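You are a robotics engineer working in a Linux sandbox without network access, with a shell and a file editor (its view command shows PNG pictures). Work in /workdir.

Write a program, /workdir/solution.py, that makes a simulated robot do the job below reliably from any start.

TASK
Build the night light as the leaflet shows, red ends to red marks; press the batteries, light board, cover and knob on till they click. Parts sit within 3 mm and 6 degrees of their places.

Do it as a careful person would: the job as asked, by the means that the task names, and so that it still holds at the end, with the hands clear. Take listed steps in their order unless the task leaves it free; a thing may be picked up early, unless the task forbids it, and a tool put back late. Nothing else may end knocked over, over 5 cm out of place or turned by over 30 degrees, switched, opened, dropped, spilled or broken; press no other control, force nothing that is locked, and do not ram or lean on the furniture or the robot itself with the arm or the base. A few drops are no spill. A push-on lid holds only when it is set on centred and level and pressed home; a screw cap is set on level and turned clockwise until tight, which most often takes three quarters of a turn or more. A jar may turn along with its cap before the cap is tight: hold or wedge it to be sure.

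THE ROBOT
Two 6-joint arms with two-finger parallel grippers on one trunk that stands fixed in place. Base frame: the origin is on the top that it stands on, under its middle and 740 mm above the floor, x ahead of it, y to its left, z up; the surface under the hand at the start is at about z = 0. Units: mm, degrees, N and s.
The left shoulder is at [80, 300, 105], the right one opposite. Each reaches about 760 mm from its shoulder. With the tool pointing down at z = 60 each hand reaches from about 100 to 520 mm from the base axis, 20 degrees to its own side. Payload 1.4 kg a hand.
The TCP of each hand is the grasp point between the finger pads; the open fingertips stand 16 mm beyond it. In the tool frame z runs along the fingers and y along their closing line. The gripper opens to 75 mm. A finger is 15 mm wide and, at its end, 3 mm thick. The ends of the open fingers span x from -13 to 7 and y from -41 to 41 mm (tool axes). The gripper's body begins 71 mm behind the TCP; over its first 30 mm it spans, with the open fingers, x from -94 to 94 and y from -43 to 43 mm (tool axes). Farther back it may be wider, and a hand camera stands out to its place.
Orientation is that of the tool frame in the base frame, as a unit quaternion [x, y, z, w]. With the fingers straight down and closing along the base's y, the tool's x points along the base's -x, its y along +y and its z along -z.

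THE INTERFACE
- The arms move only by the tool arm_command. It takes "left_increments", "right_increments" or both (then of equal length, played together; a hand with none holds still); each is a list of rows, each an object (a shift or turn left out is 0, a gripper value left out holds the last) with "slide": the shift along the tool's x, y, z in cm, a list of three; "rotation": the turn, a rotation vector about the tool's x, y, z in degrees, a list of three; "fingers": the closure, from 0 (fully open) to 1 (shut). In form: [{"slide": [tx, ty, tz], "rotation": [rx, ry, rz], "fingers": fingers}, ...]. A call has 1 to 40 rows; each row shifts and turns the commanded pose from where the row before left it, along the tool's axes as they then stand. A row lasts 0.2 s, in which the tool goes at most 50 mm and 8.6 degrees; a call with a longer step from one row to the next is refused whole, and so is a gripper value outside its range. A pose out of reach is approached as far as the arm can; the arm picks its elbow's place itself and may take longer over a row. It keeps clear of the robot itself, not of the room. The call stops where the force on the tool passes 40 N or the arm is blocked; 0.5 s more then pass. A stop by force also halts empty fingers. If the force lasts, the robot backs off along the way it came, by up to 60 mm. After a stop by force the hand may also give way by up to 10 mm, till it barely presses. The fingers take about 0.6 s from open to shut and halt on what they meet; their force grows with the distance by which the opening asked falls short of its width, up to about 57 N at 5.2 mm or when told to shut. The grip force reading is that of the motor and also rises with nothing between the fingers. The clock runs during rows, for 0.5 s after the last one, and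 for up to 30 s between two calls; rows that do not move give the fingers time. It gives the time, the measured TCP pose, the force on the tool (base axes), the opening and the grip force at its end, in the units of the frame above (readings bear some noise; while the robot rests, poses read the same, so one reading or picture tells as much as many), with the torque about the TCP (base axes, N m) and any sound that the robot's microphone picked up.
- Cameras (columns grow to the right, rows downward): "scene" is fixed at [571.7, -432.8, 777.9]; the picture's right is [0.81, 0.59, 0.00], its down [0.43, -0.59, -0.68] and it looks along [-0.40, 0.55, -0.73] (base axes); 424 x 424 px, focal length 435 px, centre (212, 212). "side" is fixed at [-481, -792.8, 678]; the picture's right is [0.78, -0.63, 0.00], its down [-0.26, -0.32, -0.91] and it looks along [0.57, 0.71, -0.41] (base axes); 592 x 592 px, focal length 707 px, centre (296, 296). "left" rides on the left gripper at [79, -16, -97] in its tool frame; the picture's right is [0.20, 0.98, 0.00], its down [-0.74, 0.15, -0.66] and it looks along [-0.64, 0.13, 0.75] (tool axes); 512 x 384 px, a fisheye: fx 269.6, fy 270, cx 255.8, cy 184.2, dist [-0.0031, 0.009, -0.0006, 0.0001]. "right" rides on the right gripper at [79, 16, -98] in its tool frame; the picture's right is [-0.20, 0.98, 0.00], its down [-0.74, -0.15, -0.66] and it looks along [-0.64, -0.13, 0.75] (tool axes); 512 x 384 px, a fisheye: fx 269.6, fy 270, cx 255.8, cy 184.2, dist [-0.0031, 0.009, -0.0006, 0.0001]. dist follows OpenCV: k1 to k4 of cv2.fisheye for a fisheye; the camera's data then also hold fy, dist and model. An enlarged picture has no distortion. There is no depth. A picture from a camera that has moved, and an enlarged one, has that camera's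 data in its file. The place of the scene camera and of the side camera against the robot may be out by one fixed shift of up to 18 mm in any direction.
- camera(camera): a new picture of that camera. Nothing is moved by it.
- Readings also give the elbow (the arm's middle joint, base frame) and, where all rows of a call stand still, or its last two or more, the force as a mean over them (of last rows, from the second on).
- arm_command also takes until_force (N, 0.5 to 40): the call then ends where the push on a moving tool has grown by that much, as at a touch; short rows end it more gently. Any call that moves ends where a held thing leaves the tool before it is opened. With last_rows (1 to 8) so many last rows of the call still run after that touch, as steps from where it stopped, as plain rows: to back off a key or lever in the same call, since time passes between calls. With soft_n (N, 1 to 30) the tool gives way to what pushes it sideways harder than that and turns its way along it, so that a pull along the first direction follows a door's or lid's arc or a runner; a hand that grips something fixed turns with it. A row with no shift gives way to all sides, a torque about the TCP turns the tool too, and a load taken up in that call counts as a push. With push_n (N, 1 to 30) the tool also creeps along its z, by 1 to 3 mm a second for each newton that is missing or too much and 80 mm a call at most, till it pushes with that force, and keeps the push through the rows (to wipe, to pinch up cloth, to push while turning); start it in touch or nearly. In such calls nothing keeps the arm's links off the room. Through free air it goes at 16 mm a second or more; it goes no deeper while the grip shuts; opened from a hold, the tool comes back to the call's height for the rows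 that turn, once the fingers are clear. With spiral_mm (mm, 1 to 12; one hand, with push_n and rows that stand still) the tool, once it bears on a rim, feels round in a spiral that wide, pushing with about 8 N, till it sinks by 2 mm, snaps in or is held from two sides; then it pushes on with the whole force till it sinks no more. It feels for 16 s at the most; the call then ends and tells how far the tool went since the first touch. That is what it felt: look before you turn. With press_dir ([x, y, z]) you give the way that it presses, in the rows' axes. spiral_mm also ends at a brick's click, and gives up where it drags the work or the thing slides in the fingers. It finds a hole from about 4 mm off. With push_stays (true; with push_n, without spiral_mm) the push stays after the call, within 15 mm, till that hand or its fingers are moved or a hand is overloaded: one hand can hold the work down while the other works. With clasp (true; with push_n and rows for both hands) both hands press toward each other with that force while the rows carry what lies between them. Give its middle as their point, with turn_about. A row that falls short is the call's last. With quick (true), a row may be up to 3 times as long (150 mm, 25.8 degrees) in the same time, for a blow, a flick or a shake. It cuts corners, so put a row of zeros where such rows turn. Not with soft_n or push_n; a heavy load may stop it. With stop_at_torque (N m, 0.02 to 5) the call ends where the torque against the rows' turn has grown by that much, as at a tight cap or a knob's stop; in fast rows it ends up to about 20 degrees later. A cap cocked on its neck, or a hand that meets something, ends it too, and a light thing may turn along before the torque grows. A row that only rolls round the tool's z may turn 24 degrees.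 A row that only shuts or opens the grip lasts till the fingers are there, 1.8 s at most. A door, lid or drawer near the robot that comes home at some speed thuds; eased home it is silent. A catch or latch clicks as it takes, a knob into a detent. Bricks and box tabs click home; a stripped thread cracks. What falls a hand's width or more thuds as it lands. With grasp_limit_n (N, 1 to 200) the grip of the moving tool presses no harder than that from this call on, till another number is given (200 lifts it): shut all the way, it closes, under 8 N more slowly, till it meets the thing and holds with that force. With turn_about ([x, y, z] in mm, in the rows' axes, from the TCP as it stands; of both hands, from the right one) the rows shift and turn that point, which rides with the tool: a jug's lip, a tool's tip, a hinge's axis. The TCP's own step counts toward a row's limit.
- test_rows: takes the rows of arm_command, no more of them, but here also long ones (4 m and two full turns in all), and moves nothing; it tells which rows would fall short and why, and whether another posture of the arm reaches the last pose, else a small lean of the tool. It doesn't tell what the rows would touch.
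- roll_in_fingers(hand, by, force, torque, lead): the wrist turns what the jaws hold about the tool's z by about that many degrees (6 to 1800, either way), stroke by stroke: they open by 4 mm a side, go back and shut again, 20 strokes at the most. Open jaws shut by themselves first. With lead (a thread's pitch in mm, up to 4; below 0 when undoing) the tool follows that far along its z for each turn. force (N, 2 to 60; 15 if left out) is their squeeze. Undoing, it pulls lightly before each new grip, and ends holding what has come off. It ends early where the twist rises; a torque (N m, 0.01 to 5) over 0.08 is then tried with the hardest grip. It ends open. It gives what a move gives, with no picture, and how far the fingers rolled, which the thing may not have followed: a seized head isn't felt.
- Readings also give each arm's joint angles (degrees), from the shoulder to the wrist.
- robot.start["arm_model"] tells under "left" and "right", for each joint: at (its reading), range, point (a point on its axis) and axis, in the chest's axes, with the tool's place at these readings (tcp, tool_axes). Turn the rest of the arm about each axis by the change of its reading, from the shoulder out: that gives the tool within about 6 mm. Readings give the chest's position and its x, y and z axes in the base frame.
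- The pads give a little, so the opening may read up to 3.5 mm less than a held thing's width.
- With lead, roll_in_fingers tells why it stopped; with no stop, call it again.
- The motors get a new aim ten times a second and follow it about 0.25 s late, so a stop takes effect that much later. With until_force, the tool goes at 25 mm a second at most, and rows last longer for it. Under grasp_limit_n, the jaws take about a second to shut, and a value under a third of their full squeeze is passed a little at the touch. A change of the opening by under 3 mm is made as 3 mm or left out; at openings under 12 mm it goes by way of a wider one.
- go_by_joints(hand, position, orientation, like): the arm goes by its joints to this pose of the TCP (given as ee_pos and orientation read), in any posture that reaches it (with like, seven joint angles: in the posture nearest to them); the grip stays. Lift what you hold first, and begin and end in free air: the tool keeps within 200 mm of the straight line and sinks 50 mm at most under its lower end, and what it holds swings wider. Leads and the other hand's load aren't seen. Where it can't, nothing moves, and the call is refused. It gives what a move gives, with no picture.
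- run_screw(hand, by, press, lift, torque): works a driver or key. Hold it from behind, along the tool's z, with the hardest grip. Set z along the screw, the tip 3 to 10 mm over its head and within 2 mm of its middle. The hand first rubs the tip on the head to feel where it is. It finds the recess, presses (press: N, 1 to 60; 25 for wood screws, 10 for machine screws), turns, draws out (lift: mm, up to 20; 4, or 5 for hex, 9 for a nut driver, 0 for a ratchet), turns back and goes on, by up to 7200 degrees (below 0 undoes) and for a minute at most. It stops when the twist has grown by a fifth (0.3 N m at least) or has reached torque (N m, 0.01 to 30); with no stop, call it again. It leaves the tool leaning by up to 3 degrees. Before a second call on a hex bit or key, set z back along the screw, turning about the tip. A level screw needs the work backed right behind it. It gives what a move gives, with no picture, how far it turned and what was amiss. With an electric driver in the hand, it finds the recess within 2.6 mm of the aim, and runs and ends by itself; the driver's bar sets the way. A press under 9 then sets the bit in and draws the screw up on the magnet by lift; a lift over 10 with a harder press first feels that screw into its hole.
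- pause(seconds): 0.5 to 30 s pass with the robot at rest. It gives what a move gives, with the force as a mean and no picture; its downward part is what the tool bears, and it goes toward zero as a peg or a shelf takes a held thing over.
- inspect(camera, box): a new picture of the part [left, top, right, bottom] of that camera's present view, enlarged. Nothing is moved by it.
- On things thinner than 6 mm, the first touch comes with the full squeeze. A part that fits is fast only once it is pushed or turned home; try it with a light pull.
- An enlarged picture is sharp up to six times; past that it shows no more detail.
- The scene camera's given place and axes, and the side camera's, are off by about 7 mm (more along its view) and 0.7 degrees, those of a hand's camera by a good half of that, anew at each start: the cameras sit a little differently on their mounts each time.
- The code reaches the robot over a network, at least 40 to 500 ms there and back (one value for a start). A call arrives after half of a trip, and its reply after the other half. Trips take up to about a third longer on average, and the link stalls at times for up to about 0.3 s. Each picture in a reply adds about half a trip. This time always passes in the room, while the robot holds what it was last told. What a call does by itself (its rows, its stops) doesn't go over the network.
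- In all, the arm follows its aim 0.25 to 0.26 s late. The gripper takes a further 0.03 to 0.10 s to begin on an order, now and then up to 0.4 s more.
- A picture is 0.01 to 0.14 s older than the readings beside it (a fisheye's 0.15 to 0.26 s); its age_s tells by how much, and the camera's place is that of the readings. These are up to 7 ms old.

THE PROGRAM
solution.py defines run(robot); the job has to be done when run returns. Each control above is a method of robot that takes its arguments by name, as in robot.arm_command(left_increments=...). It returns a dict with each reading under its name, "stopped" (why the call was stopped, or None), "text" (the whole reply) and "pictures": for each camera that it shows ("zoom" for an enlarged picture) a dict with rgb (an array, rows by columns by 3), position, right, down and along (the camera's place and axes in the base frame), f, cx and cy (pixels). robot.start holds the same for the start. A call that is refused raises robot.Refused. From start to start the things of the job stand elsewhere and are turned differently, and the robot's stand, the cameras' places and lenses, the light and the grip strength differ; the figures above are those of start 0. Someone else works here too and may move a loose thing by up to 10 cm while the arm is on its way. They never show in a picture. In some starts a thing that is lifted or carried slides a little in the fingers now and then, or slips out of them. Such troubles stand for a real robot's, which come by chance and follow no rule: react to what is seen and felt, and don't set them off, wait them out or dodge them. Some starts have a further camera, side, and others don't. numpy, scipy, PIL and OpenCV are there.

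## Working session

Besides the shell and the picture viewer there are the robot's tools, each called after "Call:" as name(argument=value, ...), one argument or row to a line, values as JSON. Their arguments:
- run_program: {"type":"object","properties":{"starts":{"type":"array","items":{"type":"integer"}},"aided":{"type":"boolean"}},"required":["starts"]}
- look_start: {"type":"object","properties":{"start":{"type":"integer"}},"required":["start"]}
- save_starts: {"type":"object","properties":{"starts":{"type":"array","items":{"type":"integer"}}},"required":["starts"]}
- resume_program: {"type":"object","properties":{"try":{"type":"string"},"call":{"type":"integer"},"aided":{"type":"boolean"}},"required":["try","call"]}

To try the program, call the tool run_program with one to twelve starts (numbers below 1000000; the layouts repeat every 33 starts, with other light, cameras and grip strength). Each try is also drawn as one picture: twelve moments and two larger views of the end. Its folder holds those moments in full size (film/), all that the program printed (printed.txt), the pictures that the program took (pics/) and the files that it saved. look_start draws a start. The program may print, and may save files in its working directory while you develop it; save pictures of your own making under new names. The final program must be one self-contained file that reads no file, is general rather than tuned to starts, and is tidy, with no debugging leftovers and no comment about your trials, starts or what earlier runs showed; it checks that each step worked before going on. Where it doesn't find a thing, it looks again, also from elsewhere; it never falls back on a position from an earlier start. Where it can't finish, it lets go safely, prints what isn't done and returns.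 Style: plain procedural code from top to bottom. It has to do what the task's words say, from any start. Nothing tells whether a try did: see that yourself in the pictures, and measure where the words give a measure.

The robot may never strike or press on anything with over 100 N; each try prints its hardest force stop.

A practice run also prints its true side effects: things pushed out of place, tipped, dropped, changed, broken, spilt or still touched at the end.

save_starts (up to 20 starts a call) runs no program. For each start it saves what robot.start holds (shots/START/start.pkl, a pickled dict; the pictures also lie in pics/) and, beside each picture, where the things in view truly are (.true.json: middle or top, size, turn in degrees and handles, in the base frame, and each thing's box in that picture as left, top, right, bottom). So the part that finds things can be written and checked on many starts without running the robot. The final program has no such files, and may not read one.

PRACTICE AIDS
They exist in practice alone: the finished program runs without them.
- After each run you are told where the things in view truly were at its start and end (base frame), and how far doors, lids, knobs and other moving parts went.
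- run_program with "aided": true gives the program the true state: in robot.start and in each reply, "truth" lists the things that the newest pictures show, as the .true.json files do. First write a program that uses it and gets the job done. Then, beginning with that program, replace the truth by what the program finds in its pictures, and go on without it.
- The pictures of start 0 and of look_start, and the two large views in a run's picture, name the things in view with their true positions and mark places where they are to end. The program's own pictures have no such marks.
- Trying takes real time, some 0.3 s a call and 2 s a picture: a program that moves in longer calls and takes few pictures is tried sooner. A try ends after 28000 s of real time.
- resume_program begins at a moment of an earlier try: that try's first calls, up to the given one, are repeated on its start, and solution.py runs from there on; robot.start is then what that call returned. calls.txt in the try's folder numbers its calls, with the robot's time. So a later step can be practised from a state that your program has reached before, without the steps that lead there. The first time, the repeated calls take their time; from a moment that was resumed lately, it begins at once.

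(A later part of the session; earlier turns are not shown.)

```bash
cd /workdir && wc -l lib/* && cat build.sh
```

```text
   141 lib/10_geometry.py
   175 lib/20_models.py
   259 lib/30_vision.py
    75 lib/35_leaflet.py
   158 lib/40_belief.py
   163 lib/50_room.py
   131 lib/55_motion.py
   172 lib/57_looking.py
   286 lib/58_search.py
   172 lib/60_grips.py
   444 lib/70_handling.py
    56 lib/90_run.py
  2232 total
#!/bin/bash
# build.sh dev [extra.py]  |  build.sh final
cd /workdir
if [ "$1" = final ]; then cat lib/*.py | grep -v -E '^\s*(TRACE|SAY|KEEP)\(' | cat -s > /tmp/s.py; python3 - <<'PY'
import re
s=''.join(open(f).read() for f in sorted(__import__('glob').glob('/workdir/lib/*.py')))
s=re.sub(r'^[ ]*(TRACE|SAY|KEEP)\(.*\n','',s,flags=re.M)
open('/workdir/solution.py','w').write(s.rstrip()+'\n')
PY
else cat lib/*.py $2 devlib/wrap.py > solution.py; fi
python3 -m py_compile solution.py && wc -l solution.py
```

```bash
cd /workdir && cat lib/70_handling.py
```

```text
# ---------------------------------------------------------------- handling the parts

# How far over its seat a part first meets what it goes onto, and how far over it it rests until it is pressed.
RIM = {**{name: 13 for name in BATTERIES}, "board": 4, "cover": 17, "knob": 12, **{name: 13.5 for name in PANELS}}
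REST = {**{name: 5 for name in BATTERIES}, "board": 2, "cover": 1.5, "knob": 2, **{name: 0 for name in PANELS}}
ASIDES = ((0, 0), (0, 0), (0, 1.3), (0, -1.3), (1.5, 0.7), (-1.5, -0.7))


def ways_in(name):
    """The ways by which a part can come down: poses against its place, and the force with which it bears at each.

    Of a panel's tab one corner goes in first and is drawn to the slot's end, so that the other cannot miss."""
    if name not in PANELS:
        return [(shift(z=(RIM[name] + 2.5, REST[name] - 3)), None)]
    x, z, tilt, sideways, down = np.array([(-6, 21, 6, 0, 0), (-6, 11.5, 6, 0, 0), (0.5, 11, 6, 0, 0.1), (0.5, 11, 6, 0.8, 0.3),
                                           (0.5, 6.5, 2, 0.8, 0.4), (0, -1, 0, 0, 1.5)]).T
    ways = [(shift(way * x, 0, z) @ turn(Y, way * tilt), np.c_[way * sideways, 0 * x, -down]) for way in (1, -1)]
    return ways + [(shift(z=(16.5, 6.5, -1)), np.outer((0, 0.4, 1.5), -UP))]


def joints_for(job, hand, tool):
    return true_joints(arm_errors(job, hand), tool, hand)


def go(job, hand, tool, opening=None):
    """Travel to a true pose of the tool."""
    q = joints_for(job, hand, tool)
    if joint_room(q) < 0 or not (park(job, OTHER[hand]) and travel(job, hand, q, opening)):
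        raise Setback("the " + hand + " hand found no way")


def look_again(job, hand, name):
    """Look for a thing from elsewhere. If it is not there, it counts as lost."""
    anchor = anchor_of(job, name)[0]
    if not look_at(job, hand, anchor, 230, camera_pose(job, hand)[:3, 3]):
        lose(job, anchor)
        raise Setback("the " + anchor + " is not where it was")


def approach(job, hand, name, hover, opening=None):
    """Bring the hand to the pose that hover() gives, and look at the thing from there."""
    go(job, hand, hover(), opening)
    if not observe(job, hand, name):
        look_again(job, hand, name)
        go(job, hand, hover(), opening)
    miss = gap(tool_pose(job, hand), hover())
    if length(miss[:3]) > 12 or length(miss[3:]) > 8:
        raise Setback("the " + name + " has moved")
    if length(miss[:3]) > 4:
        glide(job, hand, hover())
        observe(job, hand, name)


def make_sure(job, hand, name, tool):
    """Look at a thing from afar first, if its place against the hand is known too roughly to go near it."""
    _, slopes = predict(job, hand, name, job["state"], joints_for(job, hand, tool))
    if np.trace((slopes @ job["doubt"] @ slopes.T)[:3, :3]) > 6 ** 2:
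        park(job, OTHER[hand])
        look_again(job, hand, name)


def grasp(job, name, pick):
    """Bring the fingers round a part and shut them on it."""
    hand, grip, anchor = pick["hand"], pick["grip"], anchor_of(job, name)[0]
    arm, opening = job["arms"][hand], min(75, grip["width"] + PLAY["take"] + 2)

    def tool_at(out):
        return shift(*out * pick["out"] + pick["lift"] * UP) @ thing_pose(job, name) @ pick["turn"] @ grip["tool"]

    arm["tried"].append(tool_at(0))
    if name in PANELS and grip["width"] < 10:
        q, room = joints_for(job, hand, np.array([tool_at(0), tool_at(RISE[name])])), surroundings(job, hand, name, parked=True)
        opening += 12 * (clearance(job, hand, q, hand_balls(hand, opening + 18)[:48], room).min() > 0)
    make_sure(job, hand, anchor, tool_at(0))
    approach(job, hand, anchor, lambda: tool_at(RISE[name]), opening)
    if joint_room(joints_for(job, hand, tool_at(0))) < 0:
        raise Setback("the " + name + " is out of this hand's reach")
    glide(job, hand, tool_at(0), 6)
    settle(job, hand, tool_at(0), 1.2, tries=3)
    if length(gap(tool_pose(job, hand), tool_at(0))[:3]) < 4:
        set_fingers(job, hand, 0)
    SAY(job, 'closed', name, arm["opening"], gap(tool_pose(job, hand), tool_at(0)))
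    if not max(grip["width"] - 4, 2) < arm["opening"] < grip["width"] + 5:
        set_fingers(job, hand, opening)
        glide(job, hand, tool_at(RISE[name]), 6)
        lose(job, name)
        raise Setback("the fingers missed the " + name)
    arm.update(holds=name, width=grip["width"], meant=inv(grip["tool"]), fits=grip["fits"], attempts=3 * pick["direct"])
    arm["grip"] = between_pads(inv(tool_pose(job, hand)) @ thing_pose(job, name) @ pick["turn"], arm["meant"])


def touch(job, name, guide, spot):
    """Set the shut fingertips down on a part at the pose that spot() gives, steering by the thing guide. Gives the hand."""
    pick = best_pick(job, name, spot(), dict.fromkeys(SIDE, np.zeros(len(TOUCHES))), TOUCHES)
    hand = pick["hand"]
    SAY(job, '===== touch', name, hand, 'score %.0f' % pick["score"], gap(DOWN, pick["turn"] @ pick["grip"]["tool"])[3:])
    if pick["score"] < UNFIT / 2:
        lose(job, name)
        raise Setback("no hand can get at the " + name)

    def tool_at(height):
        return shift(z=height) @ spot() @ pick["turn"] @ pick["grip"]["tool"]

    job["arms"][hand]["tried"].append(tool_at(0))
    make_sure(job, hand, guide, tool_at(0))
    approach(job, hand, guide, lambda: tool_at(RISE[name]), 6)
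    glide(job, hand, tool_at(10), 5)
    observe(job, hand, guide)
    settle(job, hand, tool_at(10), 1.0, TIPS)
    glide(job, hand, tool_at(-1), 2, free=False)
    return hand


def draw_nearer(job, name):
    """Drag a part toward an arm with the fingertips on its top, by the way that is most open."""
    def corners():
        return apply(thing_pose(job, name), BULK[name]["points"])

    hand = touch(job, name, name, lambda: shift(*corners().mean(0)[:2], corners()[:, 2].max()))
    room, tool = surroundings(job, hand, name), tool_pose(job, hand)
    inward, asides = (FOOT[hand] - tool)[:3, 3] * (1, 1, 0), np.arange(-60, 61, 15)
    moves = shift(*apply(turn(Z, asides), [85 * inward / length(inward)])[:, 0].T)
    free = np.minimum(outside(room, apply(moves, corners())).min(1),
                      clearance(job, hand, joints_for(job, hand, moves @ tool), hand_balls(hand, 6), room))
    move = moves[np.argmax(np.minimum(free, 10) - 0.1 * np.abs(asides))]
    glide(job, hand, move @ tool, 4, free=False, bias=yielding(job, hand, -4 * UP, TIPS))
    glide(job, hand, shift(z=RISE[name]) @ tool_pose(job, hand), 5, free=False)
    expect(job, name, move @ thing_pose(job, name), lying_doubt(name, 15, 10))
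    confirm(job, hand, name)


def take(job, name):
    """Grasp a part where it lies and lift it. One that lies too far off for a good grip is first drawn nearer."""
    T = thing_pose(job, name)
    pick = best_pick(job, name, T, rate_place(job, name))
    SAY(job, '=====', name, pick["hand"], 'score %.0f' % pick["score"], pick["direct"], 'out', pick["grip"]["out"], 'pitch %.0f' % np.degrees(np.arccos(-pick["grip"]["tool"][:3, 2] @ pick["grip"]["out"])))
    KEEP(job, 'pick ' + name)
    job.update(pressed=False, clicked=False)
    lies_low = apply(T, BULK[name]["points"])[:, 2].max() < 48
    if lies_low and pick["score"] < REGRIP[name] - 30 and min(length((foot - T)[:2, 3]) for foot in FOOT.values()) > 480:
        draw_nearer(job, name)
    elif pick["score"] < UNFIT / 2:
        lose(job, name)
        raise Setback("no hand can take the " + name + " as it seems to lie")
    else:
        grasp(job, name, pick)
        forget(job, name)
        glide(job, pick["hand"], shift(z=RISE[name]) @ tool_pose(job, pick["hand"]), 6)
        observe_held(job, pick["hand"])


def release(job, hand, way=UP):
    """Take the load off the part, open the fingers and draw them away."""
    arm = job["arms"][hand]
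    glide(job, hand, tool_pose(job, hand), 2, free=False)
    away = shift(*np.outer(way, np.arange(0, RISE[arm["holds"]] + 11, 5.0))) @ tool_pose(job, hand)
    arm["holds"] = None
    set_fingers(job, hand, min(75, max(13, arm["width"] + 8)))
    glide(job, hand, away[max(np.flatnonzero(joint_room(joints_for(job, hand, away)) > 0), default=-3)], 8)


def lay_down(job, hand):
    """Lay the held part on the table, where it can be taken in a better way. It goes down by steps, to feel what may be there."""
    arm = job["arms"][hand]
    name, (T, like) = arm["holds"], choose_halt(job, hand)
    if T is None:
        raise Setback("there is no spot to lay down the " + name)
    SAY(job, 'halt', name, T[:3, 3])

    def tool_at(height):
        return shift(z=height) @ T @ like @ inv(arm["grip"])

    heights = np.arange(55, 0, -10)
    heights = heights[(heights < RISE[name]) | (joint_room(joints_for(job, hand, tool_at(heights))) > 1)]
    go(job, hand, tool_at(heights[0]))
    observe_held(job, hand)
    for height in heights:
        glide(job, hand, tool_at(height), 5, free=height == heights[0])
        if height_over(job, hand, T) > height + like[2, 3] + 5:
            glide(job, hand, tool_at(heights[0]), 5, free=False)
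            for other in job["anchors"].keys() & MARKS.keys():
                confirm(job, hand, other)
            raise Setback("something lies where the " + name + " was to go")
    glide(job, hand, tool_at(-3), 2, free=False)
    release(job, hand)
    expect(job, name, T, lying_doubt(name, 3, 4))
    observe(job, hand, name)


def hand_over(job, giver):
    """Pass the held panel to the other hand."""
    arm, taker = job["arms"][giver], OTHER[giver]
    name, (joints, pick) = arm["holds"], choose_meeting(job, giver)
    if joints is None or not (park(job, taker) and travel(job, giver, joints)):
        raise Setback("the hands found no place to meet")
    SAY(job, '===== handover', name, taker, 'score %.0f' % pick["score"], pick["direct"], 'out', pick["grip"]["out"])
    observe_held(job, giver)
    expect(job, name, held_pose(job, giver), spread(5, 2))
    try:
        grasp(job, name, pick)
        release(job, giver, -tool_pose(job, giver)[:3, 2])
    finally:
        keeper = giver if arm["holds"] else taker
        expect(job, name, held_pose(job, keeper), spread(5, 2))
        park(job, OTHER[keeper])
        forget(job, name)
    observe_held(job, taker)


def press(job, hand, point):
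    """Press down with a point of the tool, harder and harder, till there is a click."""
    arm, job["pressed"] = job["arms"][hand], True
    start = arm["aim"]
    for force in range(6, 42, 5):
        aim = start + yielding(job, hand, -force * UP, point)
        if not send(job, hand, np.vstack([np.linspace(arm["aim"], aim, 5)[1:]] + [aim] * 3)) or job["clicked"] or arm["force"][Z] > 30:
            break
    SAY(job, '  pressed', force, job["clicked"], arm["force"])
    send(job, hand, np.linspace(arm["aim"], start, 9)[1:])


def look_past_cover(job, hand, hover):
    """The cover hides the base below it, so look at the base from either side first."""
    room, balls = surroundings(job, hand, parked=True), arm_balls(job, hand)
    sides = joints_for(job, hand, shift(z=10) @ hover @ shift(y=(105, -105)))
    sides = sides[(joint_room(sides) > 2) & (clearance(job, hand, sides, balls, room) > 8)]
    park(job, OTHER[hand])
    if not any([travel(job, hand, q) and observe(job, hand, "base") for q in sides]):
        look_again(job, hand, "base")


def height_over(job, hand, seat):
    return (inv(seat) @ held_pose(job, hand))[2, 3]


def poke(job, name):
    """Push a battery that is wedged in its clips home with the fingertips; a grip on it might lift the base."""
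    hand = touch(job, name, "base", lambda: place_of(job, name) @ shift(z=6.4))
    press(job, hand, TIPS)
    glide(job, hand, shift(z=RISE[name]) @ tool_pose(job, hand), 5, free=False)
    confirm(job, hand, name)


def push_on(job, hand, seat, steps):
    """Lower the held part to its seat and press it home. Tells whether it clicked; if not, it is lifted off again."""
    arm = job["arms"][hand]
    name = arm["holds"]
    glide(job, hand, seat @ steps[-1] @ inv(arm["grip"]), 2, free=False)
    SAY(job, 'down', name, gap(seat, held_pose(job, hand)), arm["force"])
    if height_over(job, hand, seat) < REST[name] + 3 and not job["clicked"]:
        press(job, hand, arm["grip"][:3, 3])
        if name in BATTERIES and not job["clicked"]:
            release(job, hand)
            expect(job, name, shift(z=2) @ seat, lying_doubt(name, 2, 3, True))
            confirm(job, hand, name)
            raise Setback("the " + name + " has not clicked")
    if not job["clicked"]:
        low = tool_pose(job, hand)
        glide(job, hand, shift(z=max(RIM[name] + 4 - height_over(job, hand, seat), 4)) @ low, 3, free=False)
        if job["clicked"]:
            glide(job, hand, low, 2, free=False)
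    return job["clicked"]


def slot_in(job, hand, seat, steps, forces):
    """Lower the held panel into its slot, rocking it where it catches. Tells whether it is in; if not, it is lifted off again."""
    arm = job["arms"][hand]
    name, tab = arm["holds"], arm["grip"][:3, 3]
    rocking = [yielding(job, hand, seat[:3, :3] @ (0, across, -1.2), tab) for across in np.repeat((0, 0.5, -0.5, 1, -1, 0), 2)]
    for step, force in zip(steps[1:], forces[1:]):
        goal = shift(z=min(height_over(job, hand, seat) - step[2, 3], 0)) @ seat @ step @ inv(arm["grip"])
        glide(job, hand, goal, 2, free=False, bias=yielding(job, hand, seat[:3, :3] @ force, tab))
        SAY(job, 'down', name, gap(seat, held_pose(job, hand))[:3], arm["force"])
        if height_over(job, hand, seat) > step[2, 3] + 2.8:
            send(job, hand, arm["aim"] + rocking)
            SAY(job, ' rocked', name, gap(seat, held_pose(job, hand))[:3], arm["force"])
        if height_over(job, hand, seat) > step[2, 3] + 3.5:
            break
    if height_over(job, hand, seat) < 7:
        return True
    glide(job, hand, shift(z=max(RIM[name] + 6 - height_over(job, hand, seat), 5)) @ tool_pose(job, hand), 3, free=False)
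    return False


def insert(job, hand, holder, place):
    """Bring the held part to a place on the holder. Tells whether it sits there; then the hand has let go of it.

    A panel may lean on its way in, but it is left upright."""
    arm = job["arms"][hand]
    name, (score, like) = arm["holds"], rate_held(job, hand, thing_pose(job, holder) @ place, "fit")
    if score < UNFIT / 2:
        return False

    def tool_at(offset):
        return thing_pose(job, holder) @ place @ offset @ like @ inv(arm["grip"])

    def merit(steps):
        q = joints_for(job, hand, tool_at(steps))
        free = clearance(job, hand, q, hand_balls(hand, arm["opening"])[30:], surroundings(job, hand))
        return min(joint_room(q).min(), free.min(), 8) + 2 * (len(steps) > 3) * (joint_room(q).min() > 0)

    hover = shift(z=RISE[name])
    arm["tried"].append(tool_at(np.eye(4)))
    make_sure(job, hand, holder, tool_at(hover))
    if name == "cover":
        look_past_cover(job, hand, tool_at(hover))
        go(job, hand, tool_at(hover))
    else:
        approach(job, hand, holder, lambda: tool_at(hover))
    ways, tried = ways_in(name), np.zeros(3)
    at_end = turn(Z, 180 * (like[X, X] < 0)) if name in PANELS else like
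    for aside in ASIDES:
        observe_held(job, hand)
        k = np.argmax([merit(steps) - 1.5 * count for (steps, _), count in zip(ways, tried)])
        steps, forces = shift(*aside) @ ways[k][0], ways[k][1]
        tried[k] += 1
        if joint_room(joints_for(job, hand, tool_at(steps))).min() < -1:
            break
        glide(job, hand, tool_at(steps[0]), 5)
        if name != "cover":
            observe(job, hand, holder)
        settle(job, hand, tool_at(steps[0]), 0.6, arm["grip"][:3, 3])
        SAY(job, 'try', name, holder, aside, k)
        seat, steps = thing_pose(job, holder) @ place, steps @ ([like] * (len(steps) - 1) + [at_end])
        if slot_in(job, hand, seat, steps, forces) if name in PANELS else push_on(job, hand, seat, steps):
            release(job, hand)
            mark_fitted(job, name, holder, place)
            return True
        loosen(job, holder, 0.7, 0.5)
    glide(job, hand, shift(z=RISE[name] - RIM[name]) @ tool_pose(job, hand), 5)
    return False


def regrip(job, hand):
    """Get out of a grip that does not serve: by way of the table, the rack or the other hand."""
    arm = job["arms"][hand]
    name, arm["attempts"] = arm["holds"], 0
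    if name not in PANELS:
        lay_down(job, hand)
        return
    if arm["fits"] and "rack" in job["anchors"]:
        pick = best_pick(job, name, thing_pose(job, "rack") @ RACKED[name][1], rate_place(job, name))
        if pick["direct"] and insert(job, hand, *RACKED[name]):
            return
    hand_over(job, hand)


def let_go(job, hand):
    """Put down what the hand holds: on a free spot or in the rack, else gently on whatever is right below."""
    arm = job["arms"][hand]
    name = arm["holds"]
    try:
        if name not in PANELS and PLACES[name][0] in thing_poses(job):
            lay_down(job, hand)
        elif name in PANELS and arm["fits"] and "rack" in job["anchors"]:
            insert(job, hand, *RACKED[name])
    except Setback as setback:
        print("While putting down:", setback)
    if arm["holds"]:
        lowest = apply(held_pose(job, hand), MODELS[name]["points"])[:, 2].min()
        glide(job, hand, shift(z=-lowest) @ tool_pose(job, hand), 4, free=False, until_force=8)
        release(job, hand)


def find_lost(job):
    """Search again for whatever has gone missing and is still needed."""
    held = [arm["holds"] for arm in job["arms"].values()]
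    holders = [holder for holder, _ in (*job["fitted"].values(), *job["goals"].values())]
    needless = ["rest"] if "rack" in holders else ["rest", "rack"]
    for name in MODELS:
        if name not in (*job["anchors"], *job["fitted"], *held, *needless) and not search(job, [name], job["last seen"].get(name)):
            raise Trouble("the " + name + " was not found")


def confirm(job, hand, name):
    """See that a part is where it is taken to be, if need be from elsewhere. Gives the step from there to where it is seen."""
    fit = observe(job, hand, name)
    for _ in range(3):
        fit = fit or look_at(job, hand, name, 230, camera_pose(job, hand)[:3, 3])
    if not fit:
        lose(job, name)
        raise Setback("the " + name + " is not seen where it was left")
    return fit["miss"]


def carry_on(job, hand):
    """Fit the part that the hand holds, or, where this grip does not serve for that, change it."""
    arm = job["arms"][hand]
    name, arm["attempts"] = arm["holds"], arm["attempts"] - 1
    if arm["attempts"] >= 0 and insert(job, hand, *job["goals"][name]):
        confirm(job, hand, name)
    else:
        regrip(job, hand)


def fit_part(job, name):
    """Bring a part to its place. After a setback the next step follows from how things then stand."""
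    for arm in job["arms"].values():
        arm["tried"] = []
    for _ in range(24):
        try:
            find_lost(job)
            hand = next((hand for hand, arm in job["arms"].items() if arm["holds"]), None)
            if at_place(job, name):
                return
            if hand:
                carry_on(job, hand)
            elif job["clicked"] and lies_at_place(job, name):
                mark_fitted(job, name, *job["goals"][name])
            elif job["pressed"] and name in BATTERIES and lies_at_place(job, name):
                poke(job, name)
            else:
                take(job, name)
        except (Setback, job["robot"].Refused) as setback:
            print("Trying again:", setback)
            SAY(job, 'SETBACK', setback)
    raise Trouble("the " + name + " could not be fitted")


def panel_amiss(job):
    """Look over the finished lamp. Gives a panel that no longer sits right, or None."""
    hand = nearer_hand(thing_pose(job, "cover"))
    park(job, OTHER[hand])
    look_at(job, hand, "cover", 280)
    for name in PANELS:
        try:
            miss = confirm(job, hand, name)
            if abs(np.radians(miss[3])) * panel_top(name, 0) / 2 > 2.6:
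                expect(job, name, thing_pose(job, name) @ turn(X, miss[3]), spread(1, 1))
                raise Setback("the " + name + " leans")
        except Setback as setback:
            print("Trying again:", setback)
            return name
    return None


def make_room(job, name):
    """Put the panels behind this one back into the rack, so that the fingers can get at it."""
    for other in list(PANELS)[:list(PANELS).index(name):-1]:
        job["goals"][other] = RACKED[other]
        fit_part(job, other)
        job["goals"][other] = PLACES[other]
```

```bash
cd /workdir && cat lib/60_grips.py lib/90_run.py
```

```text
# ---------------------------------------------------------------- choosing a grip

def grip_pose(x, y, tip, heading, pitch):
    """The tool in a part's frame: fingertips down to the height tip over (x, y), pitched about their closing line."""
    tool = turn(Z, heading) @ DOWN @ turn(Y, pitch)
    lowest = apply(tool, [(-5, 0, 16), (6, 0, 16), (-17, 0, 2)])[:, 2].min()
    pad = apply(tool, (0, 0, 11))
    return shift(x - pad[0], y - pad[1], tip - lowest) @ tool


def grips_from(side, spots, pitches, steepest=35):
    """Grips on the side of a part that is up in the frame side: the tool's pose in the part's frame, the way out from there,
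    the width, a cost, and whether the part can be fitted so."""
    return [{"tool": side @ grip_pose(x, y, tip, heading, pitch), "out": side[:3, 2], "width": width,
             "cost": cost + 0.4 * abs(pitch) + 0.01 * pitch ** 2, "fits": fits and abs(pitch) <= steepest}
            for x, y, tip, heading, width, cost, fits in spots for pitch in pitches]


def panel_grips(name):
    """A panel is fitted by its top. One that has fallen may be taken by a side or the foot, or, lying flat, by two edges."""
    tips = {"wave": ((0, 32), (30, 32)), "hill": ((35, 55),), "mountain": ((0, 78), (36, 76)),
            "sun": ((0, 105), (20, 96), (28, 96), (50, 66))}[name]
    spots = [(x, 0, tip, 0, 4.0, abs(x) * 0.3, True) for offset, tip in tips for x in sorted({offset, -offset})]
    grips, coarse = grips_from(np.eye(4), spots, np.arange(-75, 76, 5.0), 75), np.arange(-60, 61, 15.0)
    for way in (-1, 1):
        spots = [(-way * z, 0, 40, 0, 4.0, -15, False) for z in (25, panel_top(name, 60) - 12)]
        grips += grips_from(turn(Y, 90 * way), spots, coarse)
    grips += grips_from(turn(Y, 180), [(x, 0, tip, 0, 4.0, 0, False) for x, tip in ((0, -20), (-48, -34), (48, -34))], coarse)
    spans = [(0, 3.5, 90, 60.0), (0, 7, 90, 60.0)]
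    for x in {"wave": (0, -45, 45), "hill": (0, -38, 38), "mountain": (), "sun": (-51, 51)}[name]:
        foot, top = TAB * (abs(x) > 30), panel_top(name, x + np.arange(-5, 6)).max()
        spans.append((x, (foot + top) / 2, 0, top - foot))
    spots = [(x, z, tip, heading + flip, width, 30 + 5 * tip + 0.2 * abs(x), False)
             for x, z, heading, width in spans for flip in (0, 180) for tip in (-1, -2.5)]
    return grips + grips_from(turn(X, 90), spots, (-45, -30, -15, 0, 15, 30, 45))


def grips_of(name):
    if name in PANELS:
        return panel_grips(name)
    if name in BATTERIES:
        spots = [(x, 0, -5.3, heading, 14.2, abs(x) * 2, x == 0) for x in (0, -12, 12) for heading in (0, 180)]
        spots += [(0, 0, -5.3, heading, 50.0, 30, False) for heading in (90, -90)]
    elif name == "board":
        spots = [(x, 0, 6.5, heading, 36.0, abs(x), abs(x) < 15) for x in (0, -10, 10, -30, 30) for heading in (0, 180)]
    elif name == "cover":
        spots = [(x, 19, 33.5, heading, 49.4, abs(x), abs(x) < 15) for x in (0, -12, 12, -25, 25) for heading in (0, 180)]
    else:
        spots = [(0, 0, 4.0, 0, 21.8, 0, True)]
    return grips_from(np.eye(4), spots, np.arange(-90 if name == "knob" else -60, 36, 5.0))


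def stances_of(name, purpose):
    """How the hand may be turned about a part to "take", "fit" or "lay" it: the turns, what they add to its height, their costs.

    A turn either leaves the part as it looks, or leans it by what it will put up with."""
    spins = np.arange(0, 360, 15) if name == "knob" else (0, 180) if name in PANELS else (0,)
    if name in PANELS:
        leans, lift, cost = (0, -2.5, 2.5), 0.0, 8.0
    elif name in BATTERIES:
        leans, lift, cost = (0, -10, 10, -20, 20, -30, 30), 0.17 * (purpose == "take"), 1.0
    else:
        leans, lift, cost = (0, 20, 32, 44) if (name, purpose) == ("knob", "lay") else (0,), 0.17, 0.5
    spins, leans = (v.ravel() for v in np.meshgrid(spins, leans))
    lifts = lift * np.abs(leans)
    shallow = (lifts > 4) & (purpose == "take")
    return turn(Z, spins) @ turn(Y if name == "knob" else X, leans), lifts, cost * np.abs(leans) + 100 * shallow


GRIPS = {name: grips_of(name) for name in PLACES}
TOUCHES = grips_from(np.eye(4), [(0, 0, 0, heading, 0.0, 10 * (heading % 180 > 0), True) for heading in range(0, 360, 30)],
                     np.arange(-60, 31, 10.0))
TIPS = (0, 0, 16)
RISE = {"first battery": 38, "second battery": 38, "board": 30, "cover": 55, "knob": 28, **{name: 20 for name in PANELS}}
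PLAY = {"take": 12, "fit": 7, "lay": 8}
UNFIT = -2000.0
REGRIP = {name: -250.0 if name in PANELS else -70.0 for name in PLACES}


def rate_grips(job, hand, name, where, grips, purpose):
    """How well the hand gets to each grip on the part at the pose where, out of it, and straight up from there.

    Gives for each grip a score (UNFIT where it does not, very low where the fingertips brush something on their way in,
    lower where it was tried before), and the turn, the lift and the way out of its best stance."""
    turns, lifts, costs = stances_of(name, purpose)
    tools = shift(z=lifts) @ where @ turns @ np.array([grip["tool"] for grip in grips])[:, None]
    ups = outs = np.broadcast_to(UP, tools.shape[:2] + (3,))
    if name in PANELS and purpose == "take":
        outs = np.einsum("sij,gj->gsi", (where @ turns)[:, :3, :3], [grip["out"] for grip in grips])
    ways = RISE[name] * np.array([0 * ups, 0.5 * outs, outs, ups])
    q = true_joints(arm_errors(job, hand), shift(*np.moveaxis(ways, -1, 0)) @ tools, hand)
    reach = joint_room(q).min(0)
    score = np.full(reach.shape, UNFIT)
    room = surroundings(job, hand, name, parked=True)
    widths = np.array([grip["width"] for grip in grips])[:, None]
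    for width in np.unique(widths):
        fit = (widths == width) & (reach > 1.5)
        if fit.any():
            balls = hand_balls(hand, min(75, width + PLAY[purpose]))
            free, wide = (clearance(job, hand, q[:, fit], some, room).min(0) for some in (balls, balls[30:]))
            merit = 3 * np.minimum(wide, 12) + 4 * np.minimum(reach[fit], 8) + 5 * np.minimum(free, 1)
            brushes = (free > -4) & (wide > -0.5) & (purpose == "take")
            score[fit] = np.where(free > -0.5, merit, np.where(brushes, merit - 300 + 30 * free, UNFIT))
    for tried in job["arms"][hand]["tried"]:
        unlike = length(gap(tried, tools) / np.repeat((40, 25), 3))
        score -= 50 * np.exp(-unlike ** 2)
    best = (score - costs).argmax(1)
    return (score - costs).max(1), turns[best], lifts[best], outs[np.arange(len(grips)), best]


def rate_held(job, hand, where, purpose):
    """How well the hand brings the part that it holds to the pose where, and how the part is then turned."""
    arm = job["arms"][hand]
    scores, turns, lifts, _ = rate_grips(job, hand, arm["holds"], where, [{"tool": inv(arm["grip"]), "width": arm["width"]}], purpose)
    return scores[0], shift(z=lifts[0]) @ turns[0]


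def best_pick(job, name, where, fit_scores, grips=None):
    """The best way to take a part from the pose where. fit_scores rates, for each hand that may, every grip at the part's place."""
    grips, picks = grips or GRIPS[name], []
    for hand, later in fit_scores.items():
        scores, turns, lifts, outs = rate_grips(job, hand, name, where, grips, "take")
        scores += np.maximum(later, REGRIP[name]) - [grip["cost"] for grip in grips]
        k = scores.argmax()
        picks.append({"hand": hand, "grip": grips[k], "turn": turns[k], "lift": lifts[k], "out": outs[k],
                      "score": scores[k], "direct": later[k] > REGRIP[name]})
    return max(picks, key=lambda pick: pick["score"])


def rate_place(job, name):
    fits = [grip["fits"] for grip in GRIPS[name]]
    return {hand: np.where(fits, rate_grips(job, hand, name, place_of(job, name), GRIPS[name], "fit")[0], UNFIT) for hand in SIDE}


def choose_halt(job, hand):
    """A free spot on the table where the hand can lay the part that it holds, to take it anew: its pose there, and the turn."""
    name = job["arms"][hand]["holds"]
    random, fit_scores, room = job["random"], rate_place(job, name), surroundings(job, hand)
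    spots = GROUND + random.uniform(-20, 20, GROUND.shape) * (1, 1, 0)
    free = np.minimum(outside(room, spots + (0, 0, 5)), length(spots[:, :2]) - 60) - length(BULK[name]["points"][:, :2]).max()
    fitter = max(SIDE, key=lambda h: fit_scores[h].max())
    weights = ramp(free, 0, 50) * (beyond_ground(room, spots) < 20) * (spots[:, 0] > 60)
    weights = weights * np.prod([ramp(FROM_FOOT[h], 120, 220) * ramp(FROM_FOOT[h], 540, 380) for h in (hand, fitter)], 0)
    best = UNFIT / 2, None, None
    for n, spot in enumerate(spots[random.choice(len(spots), 150, p=(weights + 1e-9) / (weights + 1e-9).sum())]):
        T = shift(*spot[:2], height_of(job, name)) @ turn(Z, random.uniform(-180, 180))
        score, like = rate_held(job, hand, T, "lay")
        if score > 0 and weights.max() > 0:
            score += best_pick(job, name, T, fit_scores)["score"] - 0.03 * length(spot - tool_pose(job, hand)[:3, 3])
            best = max(best, (score, T, like), key=lambda halt: halt[0])
        if best[0] > 200 - 2 * n:
            break
    return best[1:]


def choose_meeting(job, giver):
    """Joint angles at which a hand can hold out its panel in mid-air, and how the other hand then takes it."""
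    arm, random, taker = job["arms"][giver], job["random"], OTHER[giver]
    name, count = arm["holds"], 4000
    fit_scores = {taker: rate_place(job, name)[taker]}
    poses = shift(*random.uniform((150, -120, 160), (450, 120, 360), (count, 3)).T)
    poses[:, :3, :3] = Rotation.from_quat(random.normal(0, 1, (count, 4))).as_matrix()
    q = true_joints(arm_errors(job, giver), poses @ inv(arm["grip"]), giver)
    poses, q = poses[joint_room(q) > 8], q[joint_room(q) > 8]
    clear = clearance(job, giver, q, arm_balls(job, giver), surroundings(job, giver, parked=True)) > 40
    best = None, {"score": UNFIT / 2}
    for T, joints in zip(poses[clear][:40], q[clear]):
        meeting = {**job, "anchors": {**job["anchors"], name: T}, "arms": {**job["arms"], giver: {**arm, "q": joints}}}
        best = max(best, (joints, best_pick(meeting, name, T, fit_scores)), key=lambda plan: plan[1]["score"])
    return best


# ---------------------------------------------------------------- the job

def begin(robot):
    """All that the program knows and keeps up to date."""
    job = {"robot": robot, "random": np.random.default_rng(0), "pressed": False, "clicked": False, "last seen": {}, "anchors": {},
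           "fitted": dict(RACKED), "goals": dict(PLACES),
           "state": np.zeros(44 + 6 * len(MODELS)), "doubt": np.diag(np.r_[ARM_SPREAD, ARM_SPREAD, np.zeros(6 * len(MODELS))] ** 2),
           "arms": {hand: {"holds": None, "tried": [], "looked from": np.zeros(6)} for hand in SIDE}}
    take_readings(job, robot.start)
    for hand, arm in job["arms"].items():
        lens = prepare(robot.start["pictures"].get(hand) or robot.camera(camera=hand)["pictures"][hand])
        arm.update(aim=arm["q"], droop=np.zeros(6), lens=lens, tone=lens["tone"], mount=inv(arm["read"]) @ lens["camera"])
    job["known ground"] = np.array([T[:2, 3] for hand, arm in job["arms"].items()
                                    for T in (FOOT[hand], FOOT[hand] @ shift(-70, -30 * SIDE[hand]), arm["read"])])
    return job


def raise_hand(job, hand):
    """Up and back, where nothing on the table can be met."""
    arm = job["arms"][hand]
    q = arm["q"]
    outward = turn(Z, q[0]) @ turn(Y, -15) @ turn(Z, -q[0])
    lifted = shift(z=70) @ pose(outward[:3, :3] @ arm["read"][:3, :3], arm["read"][:3, 3])
    if not (glide(job, hand, lifted, 20.0) and swing(job, hand, [np.r_[q[0], PARKED[hand][1:5], q[5]]])):
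        raise Trouble("the " + hand + " arm is blocked")


def run(robot):
    job = begin(robot)
    try:
        for hand in SIDE:
            raise_hand(job, hand)
            if not find_mount(job, hand) and park(job, hand):
                find_mount(job, hand)
        survey(job)
        KEEP(job, 'surveyed')
        for name in PLACES:
            fit_part(job, name)
        for _ in range(2):
            amiss = panel_amiss(job)
            if amiss is None:
                break
            make_room(job, amiss)
            for name in PANELS:
                fit_part(job, name)
    except (Trouble, robot.Refused) as trouble:
        print("Stopped:", trouble)
    for hand, arm in job["arms"].items():
        try:
            if arm["holds"]:
                let_go(job, hand)
            park(job, hand)
        except (Setback, robot.Refused) as setback:
            print("While clearing up:", setback)
    left = [name for name in PLACES if anchor_of(job, name)[0] != anchor_of(job, "base")[0]]
    print("Not fitted: " + ", ".join(left) if left else "The night light is built.")
```

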